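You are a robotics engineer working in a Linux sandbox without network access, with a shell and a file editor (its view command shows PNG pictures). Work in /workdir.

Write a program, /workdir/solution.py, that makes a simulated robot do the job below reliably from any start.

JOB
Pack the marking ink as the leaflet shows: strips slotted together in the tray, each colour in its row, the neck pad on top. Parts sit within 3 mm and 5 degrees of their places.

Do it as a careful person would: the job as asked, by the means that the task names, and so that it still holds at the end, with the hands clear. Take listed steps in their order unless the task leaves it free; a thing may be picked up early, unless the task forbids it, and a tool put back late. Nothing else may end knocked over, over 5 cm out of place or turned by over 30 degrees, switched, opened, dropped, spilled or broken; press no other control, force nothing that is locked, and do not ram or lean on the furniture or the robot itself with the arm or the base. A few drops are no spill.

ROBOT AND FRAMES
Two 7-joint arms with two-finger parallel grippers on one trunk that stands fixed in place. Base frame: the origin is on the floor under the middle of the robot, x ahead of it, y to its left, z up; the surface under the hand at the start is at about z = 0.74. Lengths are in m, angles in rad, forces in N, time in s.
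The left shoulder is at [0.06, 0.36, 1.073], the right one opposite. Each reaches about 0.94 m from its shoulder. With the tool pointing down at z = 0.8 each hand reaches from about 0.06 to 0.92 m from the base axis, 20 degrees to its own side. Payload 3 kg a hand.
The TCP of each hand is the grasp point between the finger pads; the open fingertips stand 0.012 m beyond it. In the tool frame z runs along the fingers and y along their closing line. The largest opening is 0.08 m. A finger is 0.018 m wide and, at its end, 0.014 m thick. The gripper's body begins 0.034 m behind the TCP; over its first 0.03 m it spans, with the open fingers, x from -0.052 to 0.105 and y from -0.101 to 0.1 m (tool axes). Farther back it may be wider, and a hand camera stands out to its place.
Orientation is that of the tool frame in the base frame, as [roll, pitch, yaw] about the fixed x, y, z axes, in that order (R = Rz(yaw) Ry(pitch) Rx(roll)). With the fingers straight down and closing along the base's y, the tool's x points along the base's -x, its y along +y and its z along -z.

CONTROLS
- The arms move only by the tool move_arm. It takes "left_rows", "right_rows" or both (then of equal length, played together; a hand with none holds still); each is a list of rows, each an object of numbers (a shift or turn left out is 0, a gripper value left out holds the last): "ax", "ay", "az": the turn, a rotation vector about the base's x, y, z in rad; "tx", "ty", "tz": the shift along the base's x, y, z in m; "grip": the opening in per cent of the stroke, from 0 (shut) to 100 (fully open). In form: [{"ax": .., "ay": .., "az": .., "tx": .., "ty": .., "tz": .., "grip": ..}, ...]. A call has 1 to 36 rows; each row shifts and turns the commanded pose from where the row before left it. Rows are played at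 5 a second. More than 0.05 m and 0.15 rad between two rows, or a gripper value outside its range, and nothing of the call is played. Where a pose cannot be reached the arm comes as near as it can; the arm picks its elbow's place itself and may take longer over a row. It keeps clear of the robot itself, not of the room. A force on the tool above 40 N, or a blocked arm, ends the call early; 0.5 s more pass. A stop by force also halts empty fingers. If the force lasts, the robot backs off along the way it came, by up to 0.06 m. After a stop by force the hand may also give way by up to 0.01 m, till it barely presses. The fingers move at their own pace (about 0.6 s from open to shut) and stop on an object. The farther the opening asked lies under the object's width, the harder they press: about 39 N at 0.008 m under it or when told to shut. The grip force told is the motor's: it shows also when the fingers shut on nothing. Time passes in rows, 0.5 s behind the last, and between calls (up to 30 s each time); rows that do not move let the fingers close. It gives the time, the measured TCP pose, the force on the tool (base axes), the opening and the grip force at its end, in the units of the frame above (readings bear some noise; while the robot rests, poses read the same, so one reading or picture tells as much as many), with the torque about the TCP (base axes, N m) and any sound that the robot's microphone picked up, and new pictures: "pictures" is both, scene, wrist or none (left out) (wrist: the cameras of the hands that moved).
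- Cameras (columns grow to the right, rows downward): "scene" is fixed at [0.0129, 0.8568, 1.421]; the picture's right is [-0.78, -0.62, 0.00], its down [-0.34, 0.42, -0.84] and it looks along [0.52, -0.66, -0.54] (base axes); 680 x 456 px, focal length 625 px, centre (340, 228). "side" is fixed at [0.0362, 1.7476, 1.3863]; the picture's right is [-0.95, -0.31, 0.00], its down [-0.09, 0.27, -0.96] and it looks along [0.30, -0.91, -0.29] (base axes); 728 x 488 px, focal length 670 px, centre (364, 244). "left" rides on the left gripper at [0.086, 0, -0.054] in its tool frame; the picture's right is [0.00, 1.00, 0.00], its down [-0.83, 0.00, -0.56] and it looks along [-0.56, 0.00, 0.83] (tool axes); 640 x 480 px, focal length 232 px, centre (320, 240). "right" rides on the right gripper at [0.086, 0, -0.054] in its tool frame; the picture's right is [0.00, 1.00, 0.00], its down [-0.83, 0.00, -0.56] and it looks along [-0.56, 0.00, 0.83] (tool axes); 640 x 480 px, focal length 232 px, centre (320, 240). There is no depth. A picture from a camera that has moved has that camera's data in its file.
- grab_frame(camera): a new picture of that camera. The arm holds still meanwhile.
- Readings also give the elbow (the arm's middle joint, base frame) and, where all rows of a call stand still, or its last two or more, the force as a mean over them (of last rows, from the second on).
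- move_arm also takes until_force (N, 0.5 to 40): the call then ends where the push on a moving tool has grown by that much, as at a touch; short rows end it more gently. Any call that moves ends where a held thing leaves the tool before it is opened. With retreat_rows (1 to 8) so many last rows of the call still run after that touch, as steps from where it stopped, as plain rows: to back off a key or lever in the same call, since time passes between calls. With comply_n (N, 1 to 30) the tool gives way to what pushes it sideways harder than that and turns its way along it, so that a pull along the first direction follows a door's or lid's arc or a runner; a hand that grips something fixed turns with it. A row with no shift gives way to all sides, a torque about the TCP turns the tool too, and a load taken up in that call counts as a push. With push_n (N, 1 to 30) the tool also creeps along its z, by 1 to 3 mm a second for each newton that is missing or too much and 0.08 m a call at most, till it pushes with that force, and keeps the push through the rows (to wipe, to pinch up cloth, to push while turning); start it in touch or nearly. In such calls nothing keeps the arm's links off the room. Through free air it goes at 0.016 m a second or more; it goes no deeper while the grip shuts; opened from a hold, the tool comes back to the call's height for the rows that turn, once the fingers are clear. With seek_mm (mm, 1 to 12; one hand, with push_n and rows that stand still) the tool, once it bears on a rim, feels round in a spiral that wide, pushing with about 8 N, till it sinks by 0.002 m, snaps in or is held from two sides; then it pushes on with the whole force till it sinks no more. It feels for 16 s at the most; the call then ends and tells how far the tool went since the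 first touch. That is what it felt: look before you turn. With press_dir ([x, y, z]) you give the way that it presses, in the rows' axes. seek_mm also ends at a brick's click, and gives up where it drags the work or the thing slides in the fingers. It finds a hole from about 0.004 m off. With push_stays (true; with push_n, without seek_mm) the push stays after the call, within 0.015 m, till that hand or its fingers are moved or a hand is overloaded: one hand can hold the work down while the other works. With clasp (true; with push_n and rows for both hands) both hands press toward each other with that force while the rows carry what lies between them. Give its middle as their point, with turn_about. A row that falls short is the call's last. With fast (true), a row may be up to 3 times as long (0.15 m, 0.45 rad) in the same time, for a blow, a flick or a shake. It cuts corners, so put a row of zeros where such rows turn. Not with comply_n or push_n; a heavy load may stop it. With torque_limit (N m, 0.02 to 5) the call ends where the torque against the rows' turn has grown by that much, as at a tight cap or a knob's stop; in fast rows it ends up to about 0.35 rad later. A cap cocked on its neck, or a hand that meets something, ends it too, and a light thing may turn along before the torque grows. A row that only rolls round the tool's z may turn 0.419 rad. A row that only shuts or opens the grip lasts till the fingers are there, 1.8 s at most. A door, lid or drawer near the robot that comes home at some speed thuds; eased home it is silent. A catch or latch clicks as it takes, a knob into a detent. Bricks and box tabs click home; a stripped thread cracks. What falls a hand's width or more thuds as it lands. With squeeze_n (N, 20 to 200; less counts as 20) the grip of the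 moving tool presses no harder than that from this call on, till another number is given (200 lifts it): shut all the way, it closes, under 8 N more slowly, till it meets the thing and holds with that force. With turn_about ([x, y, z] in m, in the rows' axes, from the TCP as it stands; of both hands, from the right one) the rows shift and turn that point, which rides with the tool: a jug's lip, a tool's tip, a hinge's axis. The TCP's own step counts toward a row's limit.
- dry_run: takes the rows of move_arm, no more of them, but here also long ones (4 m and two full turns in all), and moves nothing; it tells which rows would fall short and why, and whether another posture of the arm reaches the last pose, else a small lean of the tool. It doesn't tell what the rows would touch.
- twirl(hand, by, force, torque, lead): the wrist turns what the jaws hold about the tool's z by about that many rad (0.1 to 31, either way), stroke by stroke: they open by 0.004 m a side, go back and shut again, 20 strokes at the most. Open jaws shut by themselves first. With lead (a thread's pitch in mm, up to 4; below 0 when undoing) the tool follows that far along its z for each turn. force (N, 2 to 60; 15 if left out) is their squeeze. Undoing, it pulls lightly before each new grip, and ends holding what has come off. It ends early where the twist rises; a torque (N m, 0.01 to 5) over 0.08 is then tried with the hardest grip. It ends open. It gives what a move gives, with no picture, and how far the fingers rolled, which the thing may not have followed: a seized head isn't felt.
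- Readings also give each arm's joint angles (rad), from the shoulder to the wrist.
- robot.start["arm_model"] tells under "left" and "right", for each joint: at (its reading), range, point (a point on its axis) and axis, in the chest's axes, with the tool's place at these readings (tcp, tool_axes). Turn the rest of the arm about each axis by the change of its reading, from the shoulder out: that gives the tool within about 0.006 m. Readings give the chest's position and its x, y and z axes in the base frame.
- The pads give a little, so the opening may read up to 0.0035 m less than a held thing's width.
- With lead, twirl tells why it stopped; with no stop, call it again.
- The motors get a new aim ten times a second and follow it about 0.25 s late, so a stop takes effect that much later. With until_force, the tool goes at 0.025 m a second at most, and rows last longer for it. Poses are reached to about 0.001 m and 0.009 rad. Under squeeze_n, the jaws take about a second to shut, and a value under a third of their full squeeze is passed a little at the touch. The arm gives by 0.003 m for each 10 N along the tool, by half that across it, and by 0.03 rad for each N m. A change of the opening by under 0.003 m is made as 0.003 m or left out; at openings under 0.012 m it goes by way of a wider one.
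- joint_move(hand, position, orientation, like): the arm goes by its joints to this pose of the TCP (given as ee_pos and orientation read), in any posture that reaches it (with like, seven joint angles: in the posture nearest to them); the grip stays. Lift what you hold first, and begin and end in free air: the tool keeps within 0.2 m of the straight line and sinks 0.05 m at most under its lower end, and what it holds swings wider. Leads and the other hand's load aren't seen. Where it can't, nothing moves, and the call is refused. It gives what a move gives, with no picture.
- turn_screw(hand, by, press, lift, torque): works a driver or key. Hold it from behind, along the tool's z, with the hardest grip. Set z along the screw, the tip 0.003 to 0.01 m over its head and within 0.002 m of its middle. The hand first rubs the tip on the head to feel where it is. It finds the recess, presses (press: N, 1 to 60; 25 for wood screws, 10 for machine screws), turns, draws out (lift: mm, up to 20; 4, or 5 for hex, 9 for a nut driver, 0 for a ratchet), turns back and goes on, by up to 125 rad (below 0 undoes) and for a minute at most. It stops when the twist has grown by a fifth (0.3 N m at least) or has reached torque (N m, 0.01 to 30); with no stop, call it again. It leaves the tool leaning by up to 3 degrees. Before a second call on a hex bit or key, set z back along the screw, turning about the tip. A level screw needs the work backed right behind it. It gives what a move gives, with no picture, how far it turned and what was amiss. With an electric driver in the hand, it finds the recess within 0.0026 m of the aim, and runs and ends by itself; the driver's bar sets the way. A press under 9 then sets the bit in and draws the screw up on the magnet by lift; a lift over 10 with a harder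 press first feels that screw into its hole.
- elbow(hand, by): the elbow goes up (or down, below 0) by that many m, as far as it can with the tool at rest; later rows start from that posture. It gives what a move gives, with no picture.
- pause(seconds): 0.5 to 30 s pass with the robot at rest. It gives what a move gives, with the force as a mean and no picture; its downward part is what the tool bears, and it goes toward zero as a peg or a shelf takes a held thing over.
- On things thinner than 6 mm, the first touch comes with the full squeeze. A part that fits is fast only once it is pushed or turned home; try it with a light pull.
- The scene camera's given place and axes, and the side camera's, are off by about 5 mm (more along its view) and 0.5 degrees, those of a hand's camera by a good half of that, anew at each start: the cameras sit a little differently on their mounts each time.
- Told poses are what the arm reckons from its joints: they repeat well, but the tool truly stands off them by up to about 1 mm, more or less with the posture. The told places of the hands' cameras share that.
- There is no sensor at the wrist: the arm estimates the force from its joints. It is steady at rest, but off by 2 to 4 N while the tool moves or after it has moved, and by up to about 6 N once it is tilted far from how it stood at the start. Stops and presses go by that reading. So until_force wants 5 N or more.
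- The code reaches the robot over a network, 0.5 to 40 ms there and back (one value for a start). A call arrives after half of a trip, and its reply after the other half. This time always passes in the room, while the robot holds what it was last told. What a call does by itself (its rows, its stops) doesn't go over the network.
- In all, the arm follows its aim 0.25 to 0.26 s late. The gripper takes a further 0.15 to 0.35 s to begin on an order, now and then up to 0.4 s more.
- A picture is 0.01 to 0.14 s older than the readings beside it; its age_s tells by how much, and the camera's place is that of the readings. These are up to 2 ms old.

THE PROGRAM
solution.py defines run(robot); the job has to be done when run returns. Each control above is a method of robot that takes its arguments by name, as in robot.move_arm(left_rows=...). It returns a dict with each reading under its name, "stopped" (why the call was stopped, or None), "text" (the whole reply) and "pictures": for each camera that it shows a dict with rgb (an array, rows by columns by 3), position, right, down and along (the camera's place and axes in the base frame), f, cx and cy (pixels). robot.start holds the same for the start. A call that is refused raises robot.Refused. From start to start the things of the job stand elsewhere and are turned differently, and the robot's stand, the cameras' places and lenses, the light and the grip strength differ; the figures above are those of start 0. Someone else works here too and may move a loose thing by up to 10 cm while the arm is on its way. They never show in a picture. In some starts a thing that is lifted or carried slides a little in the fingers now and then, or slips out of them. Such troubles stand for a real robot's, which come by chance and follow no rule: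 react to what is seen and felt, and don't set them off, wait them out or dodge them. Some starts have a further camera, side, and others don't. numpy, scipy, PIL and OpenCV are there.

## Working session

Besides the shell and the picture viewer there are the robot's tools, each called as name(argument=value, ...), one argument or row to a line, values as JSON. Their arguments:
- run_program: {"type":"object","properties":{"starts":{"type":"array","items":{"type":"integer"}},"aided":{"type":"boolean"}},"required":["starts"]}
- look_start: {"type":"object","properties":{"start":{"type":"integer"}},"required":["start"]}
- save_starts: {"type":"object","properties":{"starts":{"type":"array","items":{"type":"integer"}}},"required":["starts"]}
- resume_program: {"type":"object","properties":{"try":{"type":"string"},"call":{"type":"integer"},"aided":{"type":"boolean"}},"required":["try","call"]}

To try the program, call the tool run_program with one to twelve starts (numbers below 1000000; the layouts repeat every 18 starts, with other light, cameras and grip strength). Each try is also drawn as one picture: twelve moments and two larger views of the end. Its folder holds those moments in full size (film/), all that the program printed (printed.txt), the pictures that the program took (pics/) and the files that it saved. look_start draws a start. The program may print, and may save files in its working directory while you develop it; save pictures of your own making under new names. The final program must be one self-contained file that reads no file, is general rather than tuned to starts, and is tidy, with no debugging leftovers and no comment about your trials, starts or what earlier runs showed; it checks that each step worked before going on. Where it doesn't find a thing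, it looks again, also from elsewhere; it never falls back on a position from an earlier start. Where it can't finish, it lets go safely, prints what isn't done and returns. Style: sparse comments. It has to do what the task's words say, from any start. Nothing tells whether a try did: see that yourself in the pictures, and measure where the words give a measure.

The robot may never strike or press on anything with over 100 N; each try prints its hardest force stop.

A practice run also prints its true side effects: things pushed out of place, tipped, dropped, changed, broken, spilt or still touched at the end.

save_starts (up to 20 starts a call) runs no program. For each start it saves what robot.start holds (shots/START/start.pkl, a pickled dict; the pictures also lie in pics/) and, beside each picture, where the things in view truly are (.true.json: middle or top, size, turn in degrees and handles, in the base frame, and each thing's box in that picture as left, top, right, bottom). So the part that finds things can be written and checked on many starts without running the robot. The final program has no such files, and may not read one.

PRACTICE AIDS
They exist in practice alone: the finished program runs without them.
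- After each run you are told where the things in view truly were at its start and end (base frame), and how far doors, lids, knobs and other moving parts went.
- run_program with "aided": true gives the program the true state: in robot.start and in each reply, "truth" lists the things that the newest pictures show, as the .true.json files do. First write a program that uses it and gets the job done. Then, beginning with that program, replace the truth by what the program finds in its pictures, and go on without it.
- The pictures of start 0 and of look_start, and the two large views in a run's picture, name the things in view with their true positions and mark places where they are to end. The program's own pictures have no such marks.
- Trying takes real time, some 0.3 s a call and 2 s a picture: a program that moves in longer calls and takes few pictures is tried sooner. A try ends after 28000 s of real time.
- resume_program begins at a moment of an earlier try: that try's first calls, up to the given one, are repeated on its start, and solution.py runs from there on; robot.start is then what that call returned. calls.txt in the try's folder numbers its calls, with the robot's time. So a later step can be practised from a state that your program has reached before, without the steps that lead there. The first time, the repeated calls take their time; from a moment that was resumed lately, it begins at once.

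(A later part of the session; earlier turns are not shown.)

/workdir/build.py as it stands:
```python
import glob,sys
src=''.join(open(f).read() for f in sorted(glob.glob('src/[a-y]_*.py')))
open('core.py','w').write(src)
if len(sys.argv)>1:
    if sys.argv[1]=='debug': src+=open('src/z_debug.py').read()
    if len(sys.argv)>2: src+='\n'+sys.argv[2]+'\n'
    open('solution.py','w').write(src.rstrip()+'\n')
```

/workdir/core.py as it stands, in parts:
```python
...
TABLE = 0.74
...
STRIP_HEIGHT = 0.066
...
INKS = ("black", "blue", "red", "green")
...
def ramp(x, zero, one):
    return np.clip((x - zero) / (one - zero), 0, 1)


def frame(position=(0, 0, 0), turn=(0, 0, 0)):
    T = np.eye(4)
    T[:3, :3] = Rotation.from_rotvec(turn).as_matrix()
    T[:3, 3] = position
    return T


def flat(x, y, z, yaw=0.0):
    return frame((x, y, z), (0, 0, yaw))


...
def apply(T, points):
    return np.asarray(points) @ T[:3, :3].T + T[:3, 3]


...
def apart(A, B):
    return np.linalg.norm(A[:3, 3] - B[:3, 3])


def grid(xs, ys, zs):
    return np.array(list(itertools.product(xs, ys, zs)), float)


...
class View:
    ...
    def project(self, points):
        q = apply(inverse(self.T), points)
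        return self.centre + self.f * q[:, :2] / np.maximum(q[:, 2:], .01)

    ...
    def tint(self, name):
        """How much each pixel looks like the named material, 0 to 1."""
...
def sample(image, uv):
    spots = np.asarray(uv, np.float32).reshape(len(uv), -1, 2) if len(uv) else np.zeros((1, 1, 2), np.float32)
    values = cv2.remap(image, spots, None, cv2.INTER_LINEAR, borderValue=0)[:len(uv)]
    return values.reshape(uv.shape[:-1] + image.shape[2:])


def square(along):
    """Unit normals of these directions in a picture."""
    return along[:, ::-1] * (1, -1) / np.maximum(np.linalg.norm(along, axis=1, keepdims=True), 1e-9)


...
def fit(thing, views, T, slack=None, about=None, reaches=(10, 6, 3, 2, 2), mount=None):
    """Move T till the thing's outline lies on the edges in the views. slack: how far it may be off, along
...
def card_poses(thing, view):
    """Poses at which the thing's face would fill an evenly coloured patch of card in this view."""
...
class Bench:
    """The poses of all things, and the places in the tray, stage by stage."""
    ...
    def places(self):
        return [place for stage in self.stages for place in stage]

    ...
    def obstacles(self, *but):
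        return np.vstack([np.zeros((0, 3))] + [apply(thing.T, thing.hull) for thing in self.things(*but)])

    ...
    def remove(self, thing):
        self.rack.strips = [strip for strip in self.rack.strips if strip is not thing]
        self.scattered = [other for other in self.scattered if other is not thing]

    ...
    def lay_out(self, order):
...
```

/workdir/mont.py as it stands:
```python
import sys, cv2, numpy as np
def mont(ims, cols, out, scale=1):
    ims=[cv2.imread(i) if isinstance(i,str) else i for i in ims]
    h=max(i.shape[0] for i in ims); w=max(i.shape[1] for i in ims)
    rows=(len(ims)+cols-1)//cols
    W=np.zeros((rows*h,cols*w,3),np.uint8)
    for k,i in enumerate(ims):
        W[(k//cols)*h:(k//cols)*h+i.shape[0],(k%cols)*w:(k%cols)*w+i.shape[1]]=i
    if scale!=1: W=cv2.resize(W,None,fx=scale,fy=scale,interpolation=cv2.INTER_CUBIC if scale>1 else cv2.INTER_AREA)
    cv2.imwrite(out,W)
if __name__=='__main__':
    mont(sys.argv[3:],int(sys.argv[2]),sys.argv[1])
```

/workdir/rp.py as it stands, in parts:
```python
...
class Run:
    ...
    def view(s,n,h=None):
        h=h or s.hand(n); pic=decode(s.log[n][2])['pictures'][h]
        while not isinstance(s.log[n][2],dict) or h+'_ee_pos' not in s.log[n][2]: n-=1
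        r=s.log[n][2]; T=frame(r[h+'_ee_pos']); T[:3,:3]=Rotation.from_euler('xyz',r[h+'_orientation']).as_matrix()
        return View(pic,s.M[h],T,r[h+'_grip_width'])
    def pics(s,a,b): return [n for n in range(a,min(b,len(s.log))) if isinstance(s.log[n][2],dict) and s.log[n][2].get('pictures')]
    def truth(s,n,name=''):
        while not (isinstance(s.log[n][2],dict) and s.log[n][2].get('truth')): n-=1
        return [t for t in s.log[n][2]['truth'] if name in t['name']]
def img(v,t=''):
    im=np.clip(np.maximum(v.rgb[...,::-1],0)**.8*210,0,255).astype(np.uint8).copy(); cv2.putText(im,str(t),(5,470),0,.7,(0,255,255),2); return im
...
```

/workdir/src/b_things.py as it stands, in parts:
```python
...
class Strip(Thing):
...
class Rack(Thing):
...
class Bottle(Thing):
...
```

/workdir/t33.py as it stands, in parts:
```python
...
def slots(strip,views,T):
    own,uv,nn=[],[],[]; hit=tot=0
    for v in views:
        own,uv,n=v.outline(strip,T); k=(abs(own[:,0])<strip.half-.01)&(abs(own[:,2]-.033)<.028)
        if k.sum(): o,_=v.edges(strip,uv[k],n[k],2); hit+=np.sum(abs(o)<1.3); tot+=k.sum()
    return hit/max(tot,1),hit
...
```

View /workdir/v/a.png

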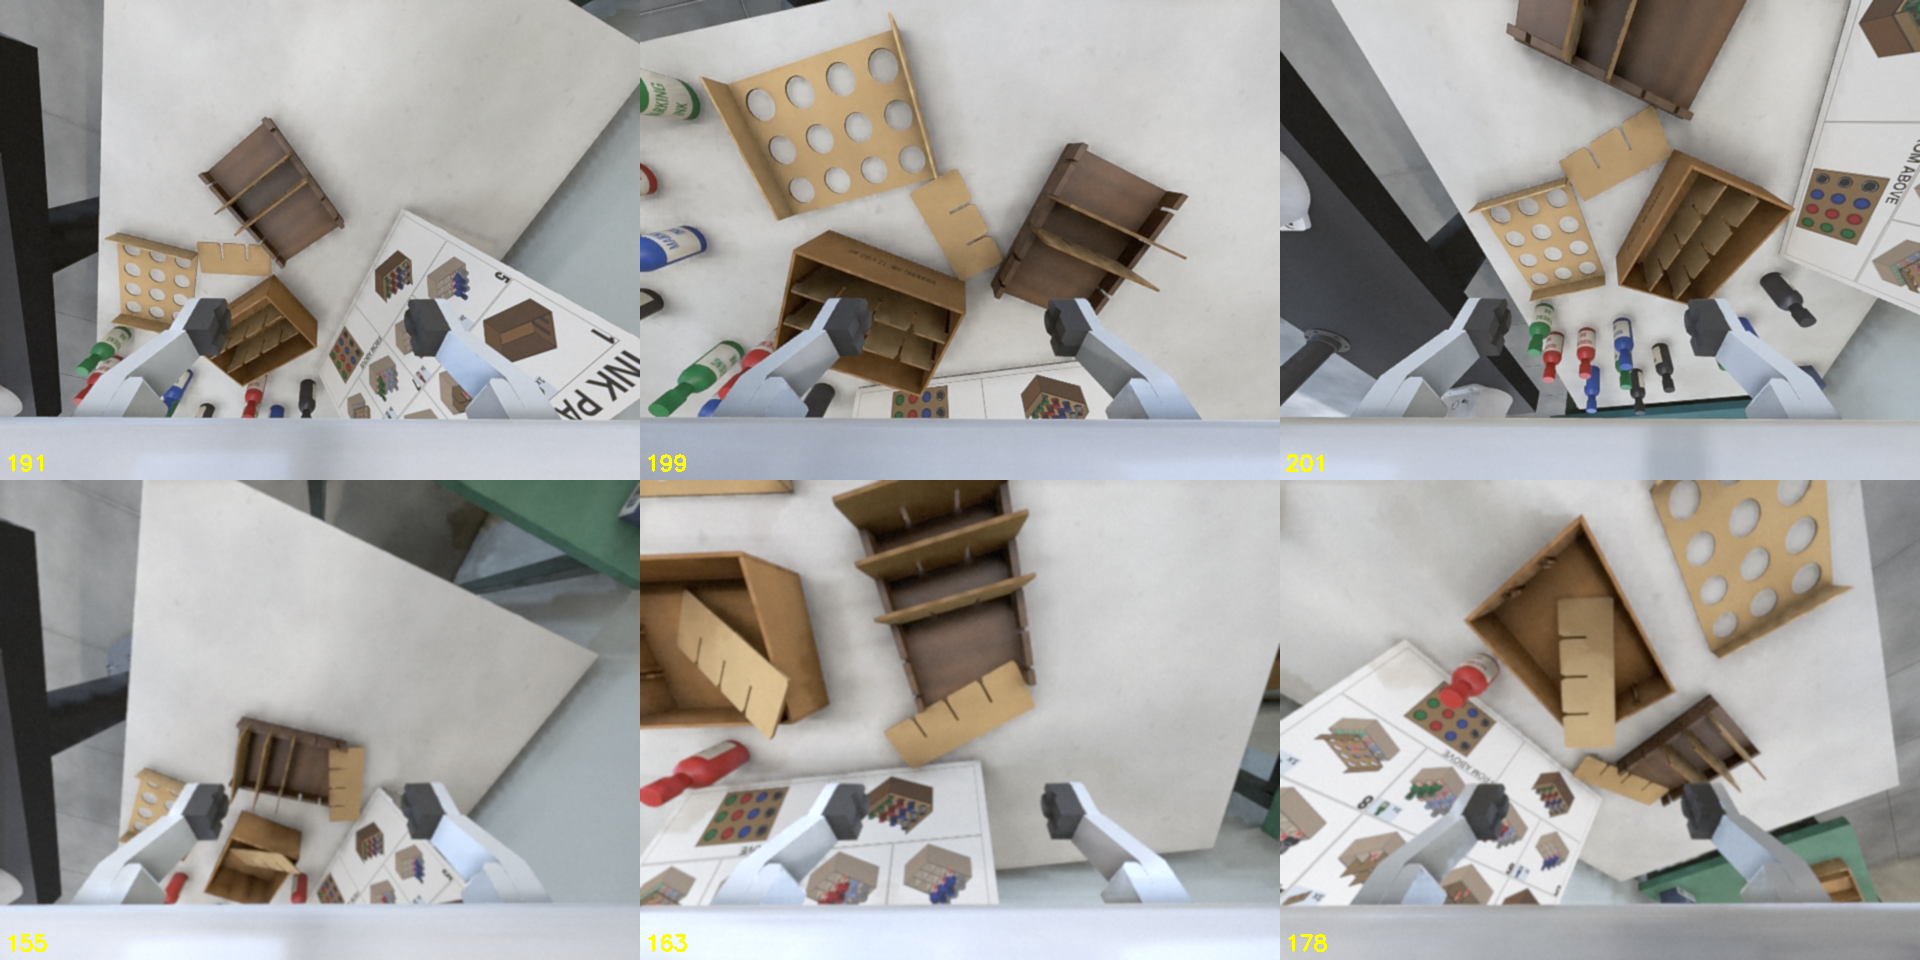

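```bash
cd /workdir && ls runs | tr '\n' ' ' && grep -h -B3 "left the hand\|held thing\|leaves\|has left" runs/01[0-4]*/dbg.txt | grep -v "^--" | cut -c1-150 | head -70
```

```text
002_start0 004_start0 004_start1 005_start18 005_start19 005_start20 005_start21 005_start22 005_start23 005_start24 005_start25 005_start26 005_start27 005_start28 005_start29 006_start0 006_start4 006_start5 006_start7 007_start0 007_start4 008_start1 008_start10 008_start11 008_start12 008_start13 008_start2 008_start3 008_start5 008_start6 008_start7 008_start8 008_start9 009_start3 010_start14 010_start15 010_start16 010_start17 010_start2 010_start6 011_start14 012_start10 012_start12 012_start15 012_start16 012_start17 012_start2 012_start6 012_start7 013_start30 013_start31 013_start32 013_start33 013_start34 014_start34 015_start30 015_start31 015_start34 85 172s refresh black bottle (0.4509,-0.2289,0.7400,0.0) s1.00 c0.00 h44 d0.8
87 176s feel 0.0 F[0.6, 1.3, -0.1]
87 176s refresh black bottle (0.4512,-0.2294,0.7400,0.0) s0.70 c0.00 h103 d0.6
   stop: 89 178.0 stopped in row 4 (left hand): the held thing left the tool; the commanded pose is now the measured o
!! TROUBLE 89 178.0 step stopped in row 4 (left hand): the held thing left the tool; the commanded pose is now the measured one
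139 304s refresh blue bottle (0.5031,-0.2854,0.7400,0.0) s1.00 c0.00 h47 d1.1
141 308s feel 0.0 F[-1.5, -1.0, 0.4]
141 308s refresh blue bottle (0.5033,-0.2854,0.7400,0.0) s0.96 c0.02 h143 d0.1
   stop: 144 311.8 stopped in row 6 (left hand): the held thing left the tool; the commanded pose is now the measured o
   sound 144 thud
!! TROUBLE 144 311.8 step stopped in row 6 (left hand): the held thing left the tool; the commanded pose is now the measured one
157 349s refresh blue bottle (0.8030,-0.3398,0.7400,0.0) s0.95 c0.00 h35 d0.8
159 353s feel 0.0 F[0.4, 0.0, 2.0]
159 353s refresh blue bottle (0.8034,-0.3403,0.7400,0.0) s1.00 c0.00 h66 d0.7
   stop: 161 354.9 stopped in row 4 (right hand): the held thing left the tool; the commanded pose is now the measured 
!! TROUBLE 161 354.9 step stopped in row 4 (right hand): the held thing left the tool; the commanded pose is now the measured one
63 142s refresh strip rack (0.5961,0.4159,0.7400,-124.7) s0.71 c0.02 h312 d0.4
65 145s feel 0.0 F[1.3, -0.3, -0.5]
65 145s refresh strip rack (0.5958,0.4155,0.7400,-124.6) s0.75 c0.05 h398 d0.5
   stop: 68 150.1 stopped in row 9 (left hand): the held thing left the tool; the commanded pose is now the measured o
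!! TROUBLE 68 150.1 step stopped in row 9 (left hand): the held thing left the tool; the commanded pose is now the measured one
196 362s refresh green bottle (0.6075,-0.4792,0.7400,0.0) s0.98 c0.00 h43 d1.1
198 365s feel 0.0 F[0.2, 1.0, 0.4]
198 365s refresh green bottle (0.6077,-0.4795,0.7400,0.0) s0.93 c0.02 h125 d0.3
   stop: 200 367.4 stopped in row 4 (right hand): the held thing left the tool; the commanded pose is now the measured 
!! TROUBLE 200 367.4 step stopped in row 4 (right hand): the held thing left the tool; the commanded pose is now the measured one
149 322s refresh blue bottle (0.4591,-0.0288,0.7400,0.0) s1.00 c0.00 h43 d1.2
151 325s feel 0.0 F[0.4, 1.8, 2.6]
151 325s refresh blue bottle (0.4593,-0.0293,0.7400,0.0) s0.95 c0.02 h129 d0.6
   stop: 153 327.5 stopped in row 4 (left hand): the held thing left the tool; the commanded pose is now the measured o
!! TROUBLE 153 327.5 step stopped in row 4 (left hand): the held thing left the tool; the commanded pose is now the measured one
19 55s refresh strip rack (0.6663,0.2748,0.7400,-83.5) s0.79 c0.00 h422 d1.2
21 58s feel 0.0 F[-0.6, -1.3, 1.1]
21 58s refresh strip rack (0.6676,0.2749,0.7400,-82.9) s0.56 c0.10 h245 d1.3
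   stop: 23 60.8 stopped in row 4 (left hand): the held thing left the tool; the commanded pose is now the measured o
FAIL Trouble('stopped in row 4 (left hand): the held thing left the tool; the commanded pose is now the measured one')
```

```bash
cd /workdir && python build.py >/dev/null; cat > t35.py <<'E'
from rp import *
def ridge(view, strip, T):
    xs, light, best = np.linspace(.006 - strip.half, strip.half - .006, 40), view.rgb.mean(2), (0,0)
    for y in np.linspace(-.001, .001, 5):
        lines = [view.project(apply(T, grid(xs, [y + side], [STRIP_HEIGHT]))) for side in (-.0035, 0, .0035)]
        left, top, right = (sample(light, line) for line in lines)
        seen = sample(view.free, lines[1]) > .9
        best = max(best, (np.sum((top > 1.08 * np.maximum(left, right)) & seen), seen.sum()))
    return best
def state(R,n):
    b=Bench()
    for t in (b.tray,b.rack,b.pad,b.leaflet):
        L=[(int(a),x) for a,x in re.findall(r'(\d+) \d+s locate %s \((.*?)\)'%t.name,R.txt) if int(a)<=n]
        x=L[-1][1].split(','); t.T=flat(*map(float,x[:3]),np.radians(float(x[3])))
    b.lay_out(INKS); return b
if __name__=='__main__':
  for d,a,b in (('015_start31',24,44),('015_start31',109,147),('015_start34',101,121),('015_start34',35,55),('015_start30',35,57),('015_start30',189,214),('015_start30',100,143)):
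    R=Run(d); B=state(R,b); V=[R.view(n) for n in R.pics(a,b)]; tr=R.truth(b-1,'strip'); out=[]
    for T,long in [(B.tray.T@p.at,p.name[0]=='l') for p in B.places[:5]]+[(B.rack.T@s,k>2) for k,s in enumerate(Rack.slots)]:
        st=Strip(long); r=np.array([ridge(v,st,T) for v in V]); there=any(np.linalg.norm(apply(T,(0,0,.033))-t['centre'])<.005 and t['tilt']<5 for t in tr)
        out.append('%s%.2f/%.2f'%('*' if there else ' ',r[:,0].sum()/r[:,1].sum(),(r[:,0]/np.maximum(r[:,1],10)).max()))
    print(d,a,' '.join(out))
E
python t35.py
```

```text
015_start31 24  0.05/0.33  0.04/0.20  0.00/0.00  0.00/0.00  0.01/0.05 *0.16/1.00 *0.50/1.00 *0.38/1.00  0.01/0.06 *0.03/0.15
015_start31 109  0.05/0.17  0.04/0.28  0.01/0.14  0.01/0.03  0.01/0.12 *0.11/0.72 *0.59/1.00 *0.08/0.30  0.01/0.08  0.00/0.00
015_start34 101 *0.55/0.90 *0.72/0.85  0.12/0.88  0.05/0.12  0.06/0.10  0.02/0.10 *0.65/1.00 *0.64/1.00  0.01/0.03  0.02/0.10
015_start34 35 *0.56/0.76  0.04/0.17  0.04/0.07  0.05/0.10  0.04/0.10 *0.33/0.91 *0.87/1.00 *0.82/1.00  0.04/0.15  0.01/0.03
015_start30 35 *0.60/0.85  0.02/0.05  0.01/0.06  0.03/0.67  0.03/0.14 *0.38/0.85 *0.84/1.00 *0.71/0.91  0.02/0.12  0.03/0.29
015_start30 189 *0.76/0.97 *0.63/0.88  0.00/0.05  0.02/0.10  0.01/0.10  0.01/0.10 *0.48/1.00 *0.69/1.00  0.02/0.15  0.00/0.03
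015_start30 100 *0.56/0.93  0.02/0.10  0.02/0.12  0.01/0.03  0.02/0.11 *0.19/0.83 *0.74/1.00 *0.74/1.00  0.01/0.05  0.01/0.05
```

```bash
cd /workdir && cat t10.py | head -30; cat > t36.py <<'E'
from t35 import *
R=Run('015_start31'); B=state(R,44); ns=R.pics(24,44); V=[R.view(n) for n in ns]; st=Strip(True); st.astray=True
print(R.truth(43,'long'))
T=B.rack.T@Rack.slots[4]; print(apply(T,(0,0,.033)))
m=fit(st,V,T,(.02,)*3+(.2,)*3,frame(apply(T,(0,0,.033))),(12,8,5,3,2,2)); print(m.share,m.clash,m.hits,apply(m.T,(0,0,.033)))
c=copy.copy(st); c.parts=[]; d=fit(c,V,m.T,(.0001,)*6,reaches=(2,)); print(d.share,d.clash,d.hits)
for v,n in zip(V,ns): print(n,[np.round(np.linalg.norm(apply(U,(0,0,.033))-apply(T,(0,0,.033)))*1000) for U in card_poses(st,v)][:12])
mont([img(V[k],ns[k]) for k in (0,4,6,8,10,12)],3,'v/a.png')
E
python t36.py
```

```text
import pickle,sys,time,cv2,numpy as np
from core import *
from mont import mont
def draw(v,things):
    im=np.clip(v.rgb[...,::-1]*200,0,255).astype(np.uint8).copy(); im[v.free<.5]//=2
    for t in things:
        own,uv,n=v.outline(t,t.T); o,b=v.edges(t,uv,n,2)
        for p,oo,bb in zip(uv,o,b): cv2.circle(im,tuple(p.round().astype(int)),0,(0,255,0) if abs(oo)<1 else (0,0,255) if bb else (0,255,255),2 if 0 else 1)
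    return im
if __name__=='__main__':
  for s in map(int,sys.argv[1:]):
    log,tr=pickle.load(open(f'runs/005_start{s}/log.pkl','rb')); M={'left':Mount(),'right':Mount()}
    V=[(tag,a,View(pic,M[a],T,w)) for tag,a,pic,T,w in log]
    sv=[v for tag,a,v in V if tag=='survey']; out=[]; things=[]
    t0=time.time()
    for th in (Tray(),Rack(),Pad(),Leaflet()):
        ms=[fit(th,sv,T) for T in search(th,sv,count=3)]
        out.append(th.name+' '+' '.join(f'[{m.T[0,3]:.3f},{m.T[1,3]:.3f},{np.degrees(heading(m.T)):.0f} h{m.hits} s{m.share:.2f} c{m.clash:.2f}]' for m in ms))
        if ms: th.T=ms[0].T; things.append(th)
    for ink in INKS:
        th=Bottle(ink); ms=[fit(th,sv,T,(.05,.05,0,0,0,0),(5,3,2)) for T in search(th,sv,count=5)]
        out.append(ink+' '+' '.join(f'[{m.T[0,3]:.3f},{m.T[1,3]:.3f} h{m.hits} s{m.share:.2f} c{m.clash:.2f}]' for m in ms))
        things+=[Bottle(ink,m.T) for m in ms[:3]]
    print(s,round(time.time()-t0,1),'s'); print('\n'.join(out))
    mont([draw(v,things) for v in sv],2,'v/a.png',1.5)
[{'name': 'long strip', 'centre': [0.69, 0.216, 0.807], 'size': [0.183, 0.003, 0.066], 'yaw': -87.0, 'tilt': 0, 'foot_top_z': [0.774, 0.84]}, {'name': 'long strip', 'centre': [0.745, 0.285, 0.785], 'size': [0.183, 0.003, 0.066], 'yaw': -83.0, 'tilt': 0, 'foot_top_z': [0.752, 0.818]}]
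[0.74516982 0.28389497 0.785     ]
0.6533637400228051 0.04420350291909925 1146 [0.74520638 0.28376491 0.78523359]
0.8114478114478114 0.0 241
25 []
26 []
28 [np.float64(308.0), np.float64(308.0), np.float64(324.0), np.float64(324.0)]
29 []
31 [np.float64(768.0), np.float64(768.0)]
32 [np.float64(295.0), np.float64(295.0)]
33 [np.float64(336.0), np.float64(336.0)]
34 []
35 []
37 [np.float64(162.0), np.float64(162.0), np.float64(243.0), np.float64(243.0)]
39 [np.float64(306.0), np.float64(306.0), np.float64(495.0), np.float64(495.0), np.float64(304.0), np.float64(304.0), np.float64(335.0), np.float64(335.0), np.float64(478.0), np.float64(478.0)]
41 [np.float64(222.0), np.float64(222.0)]
43 [np.float64(340.0), np.float64(340.0), np.float64(96.0), np.float64(96.0), np.float64(339.0), np.float64(339.0)]
```

View /workdir/v/a.png

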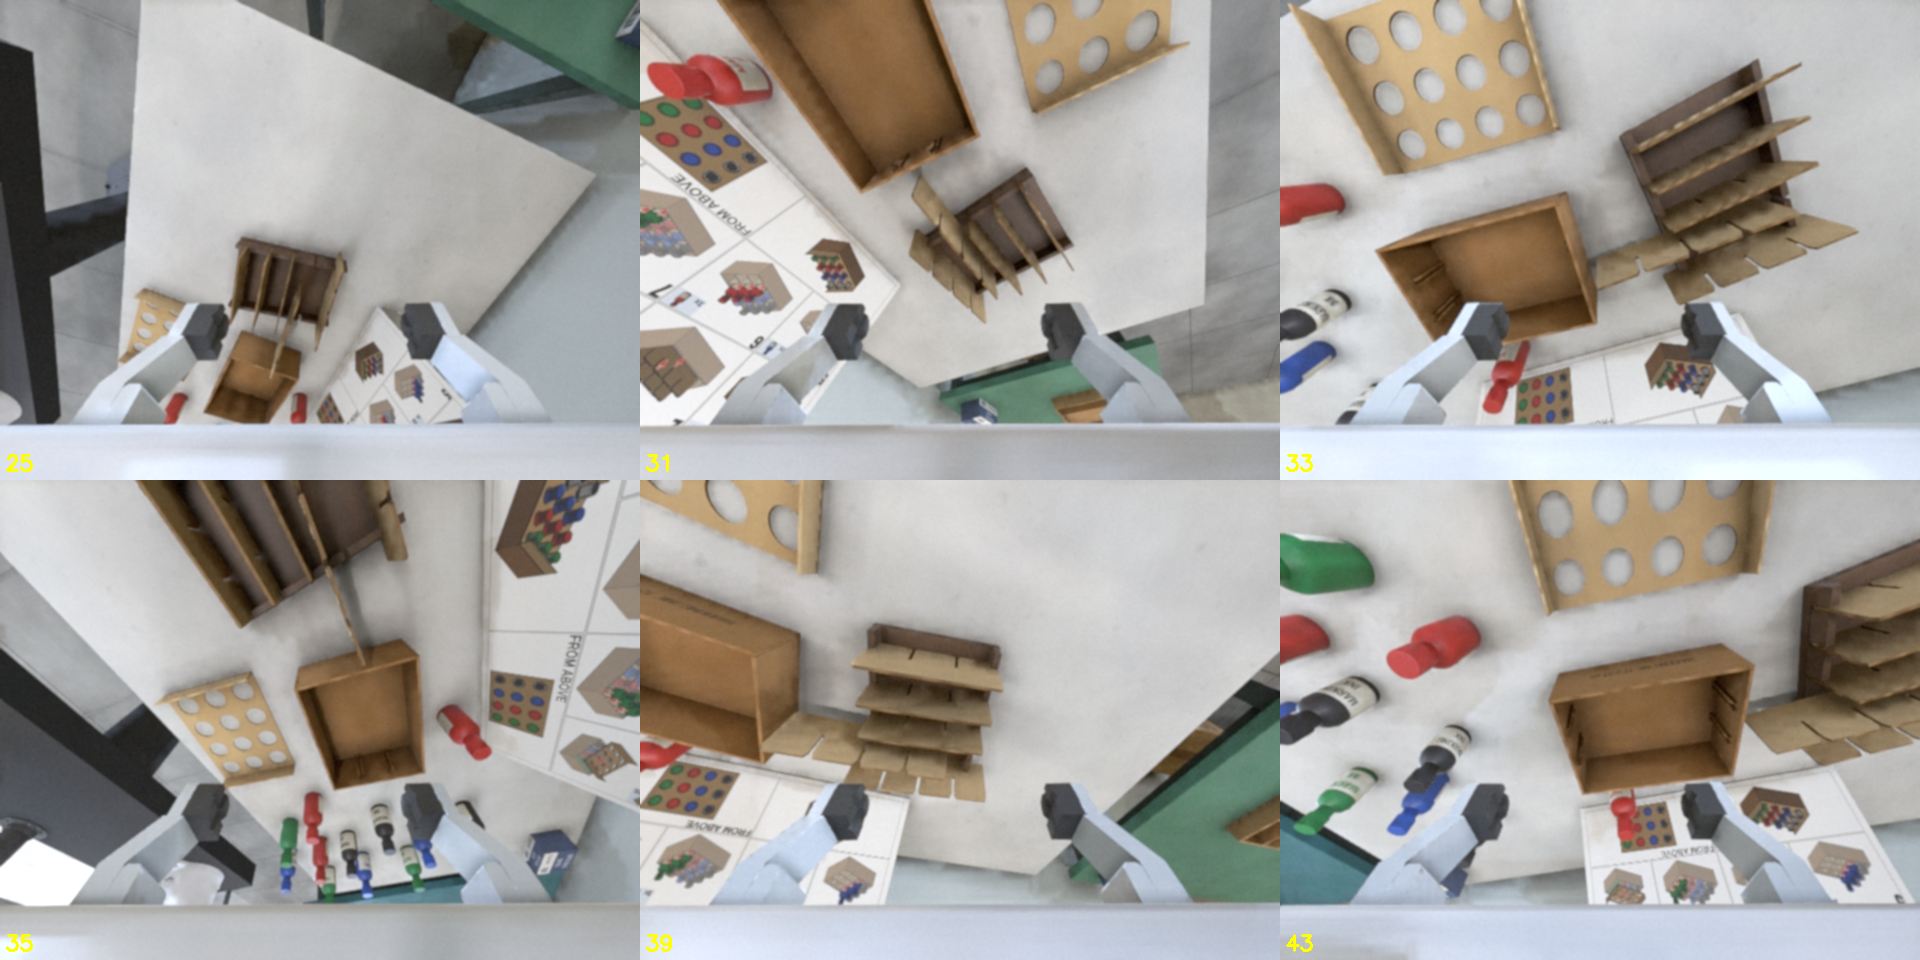

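```bash
cd /workdir && python t33.py; cat p2.py; grep -h DROP runs/013*/dbg.txt | cut -c1-200; python -c "import cv2;print(cv2.__version__, hasattr(cv2,'createLineSegmentDetector'))"; nproc
```

```text
12 69 s t73 32 3s *3 s0.93 c0.00 h1205 sl0.99 | 123 s0.74 c0.00 h752 sl0.23 | 103 s0.68 c0.00 h703 sl0.23
30 25 l t6 2 1s 167 s0.57 c0.01 h449 sl0.00 | 79 s0.24 c0.04 h243 sl0.00
30 37 l t90 8 1s *2 s0.94 c0.00 h1058 sl1.00 | 374 s0.74 c0.00 h40 sl0.00 | 191 s0.28 c0.00 h236 sl0.02
30 49 s t90 16 1s *1 s0.92 c0.00 h591 sl1.00 | 99 s0.86 c0.00 h580 sl0.97 | 98 s0.79 c0.01 h573 sl0.93
30 61 s t85 25 1s *2 s0.96 c0.01 h835 sl1.00 | 119 s0.83 c0.00 h669 sl1.00 | 132 s0.62 c0.02 h230 sl0.00
32 47 s t74 22 2s *2 s0.94 c0.01 h742 sl0.99 | 283 s0.65 c0.02 h242 sl0.28 | 139 s0.54 c0.00 h397 sl0.02
32 59 s t90 26 2s *2 s0.94 c0.00 h839 sl0.99 | 123 s0.86 c0.00 h481 sl0.00 | 119 s0.65 c0.00 h386 sl0.00
32 71 s t11 26 2s *2 s0.74 c0.00 h563 sl0.03 | 168 s0.70 c0.00 h439 sl0.00 | 229 s0.54 c0.02 h344 sl0.25
33 36 l t90 9 1s *3 s0.89 c0.00 h1152 sl1.00 | 712 s0.64 c0.00 h27 sl0.00 | 801 s0.26 c0.00 h43 sl0.02
33 48 s t90 23 1s 106 s0.83 c0.00 h500 sl0.00 | 175 s0.70 c0.03 h436 sl0.00 | 160 s0.48 c0.00 h349 sl0.00
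33 60 s t102 19 1s *3 s0.84 c0.00 h633 sl0.93 | 213 s0.67 c0.01 h423 sl0.00 | 323 s0.47 c0.04 h215 sl0.19
33 72 s t98 18 1s 492 s0.55 c0.00 h46 sl0.00 | 350 s0.44 c0.00 h48 sl0.00 | 411 s0.42 c0.07 h99 sl0.16
34 47 s t12 10 1s *1 s0.93 c0.00 h592 sl0.92 | 179 s0.47 c0.00 h351 sl0.02 | 94 s0.40 c0.03 h156 sl0.00
34 59 s t99 23 1s *2 s0.93 c0.00 h811 sl1.00 | 194 s0.53 c0.00 h385 sl0.01 | 587 s0.89 c0.00 h42 sl0.00
34 71 s t90 15 1s *3 s0.95 c0.00 h879 sl1.00 | 99 s0.50 c0.22 h193 sl0.00 | 289 s0.35 c0.25 h182 sl0.19
def _probe(robot):
    job=Job(robot); job.prepare(); bench=job.bench
    rng=np.random.default_rng(int(np.asarray(robot.start['pictures']['left']['rgb']).sum()))
    k=rng.integers(0,3)
    for i in range(5):
        stage=next(s for s in bench.stages if not all(p.part for p in s)); places=[p for p in stage if not p.part]
        try:
            if i<k: job.step(places); continue
            things=[t for t in bench.loose if t.name==places[0].name]
            plan=job.choose(things,[bench.tray.T@p.at for p in places]); hand=plan.hand
            job.pick(plan); places[plan.index].part=plan.thing
            goal=job.viewpoint(hand,plan.put@inverse(plan.grasp.T))
            rows=hand.rows([hand.aim]+hand.between(hand.aim,goal)+[goal])
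            j=int(rng.integers(0,len(rows))*rng.random()**.5); rows[j]['grip']=30
            hand.send(rows); hand.aim=hand.T; hand.load=bench.held=None
            xy=(plan.pick[:2,3]*(1-min(1,(j+1)/len(rows)))+goal[:2,3]*min(1,(j+1)/len(rows)))
            n=_R[0].n; job.look_closely(xy)
            _say('DROP',n,_R[0].n,plan.thing.name,j,len(rows),[(t['centre'],t['yaw'],t['tilt']) for t in _R[0].truth if 'strip' in t['name'] and t['tilt']>2])
        except Exception as e:
            _say('FAIL',repr(e)); job.withdraw()
DROP 24 29 long strip 2 8 [([0.614, 0.249, 0.773], -125.0, 6)]
DROP 36 41 long strip 2 28 [([0.614, 0.249, 0.773], -125.0, 6), ([0.656, 0.37, 0.775], -156.0, 90)]
DROP 48 53 short strip 11 15 [([0.614, 0.249, 0.773], -125.0, 6), ([0.657, 0.37, 0.775], -156.0, 90), ([0.588, 0.133, 0.787], 146.0, 90)]
DROP 60 65 short strip 0 15 [([0.614, 0.249, 0.773], -125.0, 6), ([0.657, 0.369, 0.775], -156.0, 90), ([0.588, 0.133, 0.787], 146.0, 90), ([0.517, 0.351, 0.765], -109.0, 85)]
DROP 46 51 short strip 4 13 [([0.579, 0.252, 0.762], -26.0, 74)]
DROP 58 63 short strip 5 13 [([0.571, 0.245, 0.76], -21.0, 56), ([0.543, 0.198, 0.781], -14.0, 90)]
DROP 70 76 short strip 0 16 [([0.571, 0.245, 0.76], -21.0, 56), ([0.543, 0.197, 0.781], -14.0, 90), ([0.628, 0.352, 0.797], -95.0, 11)]
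DROP 35 40 long strip 7 15 [([0.639, 0.192, 0.811], -41.0, 90)]
DROP 47 52 short strip 3 6 [([0.639, 0.192, 0.811], -41.0, 90), ([0.651, 0.202, 0.814], -89.0, 90)]
DROP 59 64 short strip 3 6 [([0.639, 0.192, 0.811], -41.0, 90), ([0.657, 0.236, 0.809], -100.0, 101), ([0.72, 0.295, 0.773], -110.0, 102)]
DROP 71 76 short strip 0 7 [([0.639, 0.193, 0.812], -39.0, 90), ([0.658, 0.24, 0.807], -103.0, 100), ([0.725, 0.298, 0.772], -109.0, 101), ([0.677, 0.325, 0.779], -82.0, 98)]
DROP 46 51 short strip 5 11 [([0.6, 0.106, 0.774], -22.0, 12)]
DROP 58 63 short strip 0 11 [([0.6, 0.106, 0.774], -22.0, 12), ([0.572, 0.232, 0.749], -81.0, 99)]
DROP 70 75 short strip 6 11 [([0.6, 0.106, 0.774], -22.0, 12), ([0.572, 0.232, 0.749], -81.0, 99), ([0.613, 0.004, 0.811], -18.0, 90)]
4.12.0 True
2
```

```bash
cd /workdir && cat ed.py build.py && cat > eps.py <<'E'
from rp import *
def episodes():
    yield '012_start12',69,83
    for s in range(30,35):
        for l in open(f'runs/013_start{s}/dbg.txt'):
            if l.startswith('DROP'):
                a,b=map(int,l.split()[1:3]); yield f'013_start{s}',a+1,b+1
    yield from (('015_start31',24,44),('015_start31',109,147),('015_start31',155,190),('015_start34',101,121),('015_start34',35,55),('015_start34',127,151),('015_start30',35,57),('015_start30',189,214),('015_start30',100,143))
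_c={}
def run_(d):
    if d not in _c: _c.clear(); _c[d]=Run(d)
    return _c[d]
def state(R,n,V=None):
    b=Bench()
    for t in (b.tray,b.rack,b.pad,b.leaflet):
        L=[(int(a),x) for a,x in re.findall(r'(\d+) \d+s locate %s \((.*?)\)'%t.name,R.txt) if int(a)<=n]
        x=L[-1][1].split(','); t.T=flat(*map(float,x[:3]),np.radians(float(x[3])))
    b.scattered=[Bottle(t['name'].split()[0] if t['name'].split()[0] in INKS else 'red',flat(*t['centre'][:2],TABLE)) for t in R.truth(0,'bottle') if 'ink' in t['name']]
    b.lay_out(INKS)
    tr=R.truth(n-1,'strip'); left=list(tr)
    def there(T):
        for t in left:
            if np.linalg.norm(apply(T,(0,0,.033))-t['centre'])<.007 and t['tilt']<3: left.remove(t); return True
    b.rack.strips=[s for s in b.rack.strips if there(b.rack.T@s.slot)]
    for p in b.places[:5]:
        if there(b.tray.T@p.at): p.part=Strip(p.name[0]=='l')
    if V:
        for t in (b.tray,b.rack):
            m=fit(t,V,t.T)
            if m.good: t.T=m.T
    return b,left
E
python - <<'E'
import sys; sys.path.insert(0,'/workdir')
from eps import *
import time
R=run_('015_start31'); ns=R.pics(24,44); out=[]
for n in (ns[4],ns[6],ns[12]):
    v=R.view(n); t=time.time()
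    light=np.clip(np.log(v.rgb[...,1:].mean(2)+.05)*80+230,0,255).astype(np.uint8)
    ends=cv2.createLineSegmentDetector(0,1.0,.6,1.0).detect(light)[0].reshape(-1,2,2)
    along=ends[:,1]-ends[:,0]; mid=ends.mean(1); L=np.linalg.norm(along,axis=1)
    card=np.maximum(*(sample(v.tint('card'),mid+s*square(along)) for s in(-2.5,2.5)))
    k=(L>12)&(card>.5)&(sample(v.free,mid)>.9); print(len(ends),k.sum(),(k&(L>22)).sum(),time.time()-t)
    im=img(v,n)
    for a,b in ends[k]: cv2.line(im,tuple(a.round().astype(int)),tuple(b.round().astype(int)),(255,0,255),1)
    out.append(im)
mont(out,3,'v/a.png')
E
```

```text
def sub(p,*pairs):
    p='src/'+p+'.py'; s=open(p).read()
    for a,b in pairs:
        assert a in s,(p,a[:60])
        s=s.replace(a,b,1)
    open(p,'w').write(s)
def cut(p,a,b,new):
    p='src/'+p+'.py'; s=open(p).read(); i=s.index(a); j=s.index(b,i) if b else len(s)
    open(p,'w').write(s[:i]+new+s[j:])
import glob,sys
src=''.join(open(f).read() for f in sorted(glob.glob('src/[a-y]_*.py')))
open('core.py','w').write(src)
if len(sys.argv)>1:
    if sys.argv[1]=='debug': src+=open('src/z_debug.py').read()
    if len(sys.argv)>2: src+='\n'+sys.argv[2]+'\n'
    open('solution.py','w').write(src.rstrip()+'\n')
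670 128 44 0.0654449462890625
677 200 86 0.05916714668273926
701 146 71 0.06013846397399902
```

View /workdir/v/a.png

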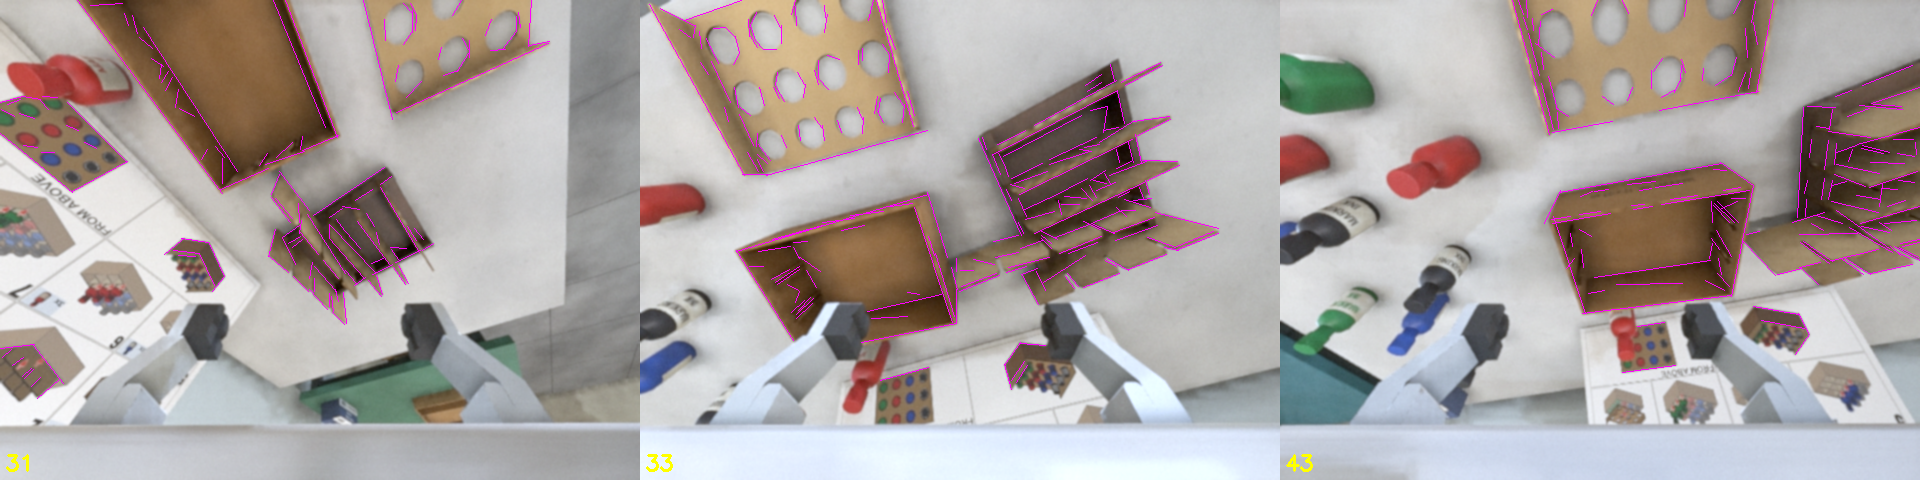

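```bash
cd /workdir && cat > t37.py <<'E'
from eps import *
import time,sys
def lines(view):
    if 'lines' not in view.tints:
        view.tint('card')
        light = np.clip(np.log(view.rgb[..., 1:].mean(2) + .05) * 80 + 230, 0, 255).astype(np.uint8)
        ends = cv2.createLineSegmentDetector(0, 1.0, .6, 1.0).detect(light)[0].reshape(-1, 2, 2)
        along, middle = ends[:, 1] - ends[:, 0], ends.mean(1)
        card = np.maximum(*(sample(view.tint("card"), middle + side * square(along)) for side in (-2.5, 2.5)))
        length=np.linalg.norm(along, axis=1)
        keep = (length > 12) & (card > .5) & (sample(view.free, middle) > .9)
        field = np.zeros((*view.size, 2), np.float32)
        for k in np.flatnonzero(keep)[np.argsort(length[keep])]:
            angle = 2 * np.arctan2(along[k, 1], along[k, 0])
            cv2.line(field, *(tuple(map(int, (8 * end).round())) for end in ends[k]), (float(np.cos(angle)), float(np.sin(angle))), 4, 8, 3)
        ends = ends[keep & (length > 20)]
        rays = np.dstack([(ends - view.centre) / view.f, np.ones((len(ends), 2))]) @ view.T[:3, :3].T
        view.tints['lines'] = rays, field
    return view.tints['lines']

def support(views, edges):
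    """In what part of the views lines are seen along each of these edges (pairs of points)."""
    total, weight = 0, 1
    for view in views:
        uv = view.project(edges.reshape(-1, 3)).reshape(-1, 2, 2).astype(np.float32)
        along = uv[:, 1] - uv[:, 0]
        spots = uv[:, :1] + along[:, None] * np.float32([.1, .3, .5, .7, .9])[:, None]
        angle = 2 * np.arctan2(along[:, 1], along[:, 0])
        parts=[slice(k,k+30000) for k in range(0,len(uv),30000)]
        field = np.concatenate([sample(lines(view)[1], spots[p]) for p in parts])
        seen=np.concatenate([sample(view.free, spots[p]) for p in parts])
        total = total + (ramp(field[..., 0] * np.cos(angle)[:, None] + field[..., 1] * np.sin(angle)[:, None], .8, .97)*seen).mean(1)
        weight = weight + seen.mean(1)
    return total / weight

def strange_edges(views, known, count=60):
    edges = []
    for a, b in itertools.permutations(views, 2):
        rays, others = lines(a)[0], lines(b)[0]
        if not .04<apart(a.T,b.T)<.35: continue
        normals = np.cross(others[:, 0], others[:, 1]); normals/=np.linalg.norm(normals,axis=1,keepdims=True)
        depth = (normals @ (b.T - a.T)[:3, 3])[:, None, None] / np.einsum("jc,ikc->jik", normals, rays)
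        ends = a.T[:3, 3] + depth[..., None] * rays
        length=np.linalg.norm(ends[:, :, 1] - ends[:, :, 0], axis=2)
        middle=ends.mean(2)-b.T[:3,3]
        between=(np.cross(others[:,None,0],middle)*np.cross(middle,others[:,None,1])).sum(2)>0
        edges.append(ends[np.all((abs(ends[..., 2] - TABLE - .075) < .08) & (depth > .05)&(depth<.5), 2) & (length > .028) & (length < .2) & between])
    edges = np.concatenate(edges)
    n0=len(edges)
    gap = known.query(np.stack([edges[:, 0], edges.mean(1), edges[:, 1]], 1),distance_upper_bound=.02)[0].max(1)
    edges = edges[gap > .009]
    score = support(views, edges) * np.linalg.norm(edges[:, 1] - edges[:, 0], axis=1) ** .25
    chosen = []
    while len(chosen) < count and score.max() > 0:
        edge = edges[score.argmax()]
        chosen.append(edge)
        score[np.minimum(abs(edges - edge).max((1, 2)), abs(edges - edge[::-1]).max((1, 2))) < .009] = 0
    return np.array(chosen)

def card_poses2(thing, views, edges, known, count=8):
    """Poses at which the borders of the thing's face lie on lines, each with a corner at an end of one of the edges."""
    middle = thing.face.mean(0)
    x, y = thing.face[1] - thing.face[0], thing.face[3] - thing.face[0]
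    angles = np.radians(np.arange(0, 360, 5))[:, None]
    faces = []
    for A, B in np.concatenate([edges, edges[:, ::-1]]):
        u = (B - A) / np.linalg.norm(B - A)
        p, q = np.linalg.svd(u[None])[2][1:]
        v = np.cos(angles) * p + np.sin(angles) * q
        for X, Y, side in ((u, v, x), (v, u, y)):
            if np.linalg.norm(B - A) < np.linalg.norm(side) + .01:
                X, Y = np.broadcast_arrays(X * np.linalg.norm(x), Y * np.linalg.norm(y))
                faces.append(A - .003 * u + np.stack([0 * X, X, X + Y, Y], 1))
    faces = np.concatenate(faces)
    faces = faces[np.all(abs(faces[..., 2] - TABLE - .09) < .097, 1)]
    borders=np.stack([faces, np.roll(faces, 1, 1)], 2)
    fresh=ramp(known.query(np.stack([borders[:,:,0]*k+borders[:,:,1]*(1-k) for k in(.1,.5,.9)],2),distance_upper_bound=.02)[0].max(2),.005,.009)
    score = (np.sqrt(support(views, borders.reshape(-1, 2, 3)).reshape(-1, 4))*fresh).mean(1)
    poses = []
    while len(poses) < count and score.max() > .2:
        face = faces[score.argmax()]
        turn = Rotation.align_vectors(face - face.mean(0), thing.face - middle)[0].as_rotvec()
        poses.append((frame(face.mean(0), turn) @ frame(-middle),score.max()))
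        score[np.linalg.norm(faces[:, :, None] - face, axis=3).min(2).max(1) < .015] = 0
    return poses
if __name__=='__main__':
  for d,a,b in episodes():
    R=run_(d); V=[R.view(n) for n in R.pics(a,b)][:14]; B,left=state(R,b,V); t0=time.time()
    known=cKDTree(B.obstacles()); E=strange_edges(V,known); out=[]; t1=time.time()
    for name in {t['name'] for t in left}:
        st=Strip(name[0]=='l'); P=card_poses2(st,V,E,known)
        out.append(name[0]+str(sum(t['name']==name for t in left))+': '+' '.join('%.0f/%.2f'%(1000*min(np.linalg.norm(apply(T,(0,0,.033))-t['centre']) for t in left if t['name']==name),s) for T,s in P[:5]))
    print(d[-2:],a,len(V),'%.0f+%.0fs'%(t1-t0,time.time()-t1),' | '.join(out))
E
python t37.py 2>&1 | grep -v Warn
```

```text
12 69 10 0+0s s1: 3/0.73 241/0.72 171/0.72 97/0.71 138/0.65
30 25 5 0+0s l1: 2/0.71 65/0.68 35/0.67 83/0.66 21/0.65
30 37 5 0+0s l2: 2/0.78 14/0.65 39/0.64 57/0.64 56/0.63
30 49 5 0+0s s1: 5/0.78 232/0.75 9/0.72 334/0.65 293/0.64 | l2: 5/0.81 117/0.62 140/0.61 128/0.61 79/0.59
30 61 5 0+0s s2: 4/0.80 165/0.77 22/0.76 120/0.74 156/0.72 | l2: 3/0.78 71/0.71 191/0.71 4/0.65 62/0.64
32 47 5 0+0s s1: 3/0.80 167/0.73 170/0.70 173/0.68 135/0.67
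32 59 5 0+0s s2: 4/0.83 2/0.78 146/0.68 8/0.65 154/0.63
32 71 5 0+0s s3: 4/0.81 4/0.78 2/0.71 12/0.65 184/0.64
33 36 5 0+0s l1: 4/0.82 3/0.61 12/0.57 66/0.55 13/0.55
33 48 5 0+0s s1: 6/0.77 98/0.67 26/0.67 112/0.65 101/0.65 | l1: 5/0.68 100/0.65 104/0.64 40/0.62 85/0.62
33 60 5 0+0s s2: 5/0.87 409/0.75 8/0.71 59/0.69 2/0.66 | l1: 538/0.74 515/0.74 553/0.73 475/0.73 8/0.69
33 72 5 0+0s s3: 2/0.79 600/0.74 654/0.73 663/0.70 725/0.69 | l1: 791/0.71 854/0.68 722/0.68 5/0.65 821/0.65
34 47 5 0+0s s1: 223/0.76 206/0.71 3/0.70 213/0.69 194/0.67
34 59 5 0+0s s2: 4/0.78 2/0.69 158/0.69 194/0.64 6/0.64
34 71 5 0+0s s3: 5/0.79 5/0.71 131/0.67 17/0.64 47/0.63
31 24 13 1+0s l1: 2/0.65 227/0.61 209/0.56 11/0.56 8/0.55
31 109 14 1+0s s1: 641/0.75 604/0.74 59/0.68 633/0.62 622/0.62 | l2: 654/0.74 619/0.73 3/0.73 11/0.61 6/0.61
31 155 14 1+0s l2: 4/0.76 1/0.76 3/0.61 21/0.56 12/0.56
34 101 13 1+0s s1: 2/0.67 272/0.66 333/0.65 335/0.61 114/0.61
34 35 13 1+0s l1: 5/0.83 97/0.62 5/0.60 288/0.58 90/0.56
34 127 14 1+0s s2: 3/0.82 691/0.72 73/0.67 716/0.65 77/0.64
30 35 14 1+0s l1: 176/0.71 4/0.69 183/0.67 160/0.65 130/0.64
30 189 14 1+0s s1: 1/0.71 81/0.69 117/0.68 125/0.61 122/0.60
30 100 14 1+0s l1: 3/0.87 203/0.70 6/0.65 5/0.64 196/0.62
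```

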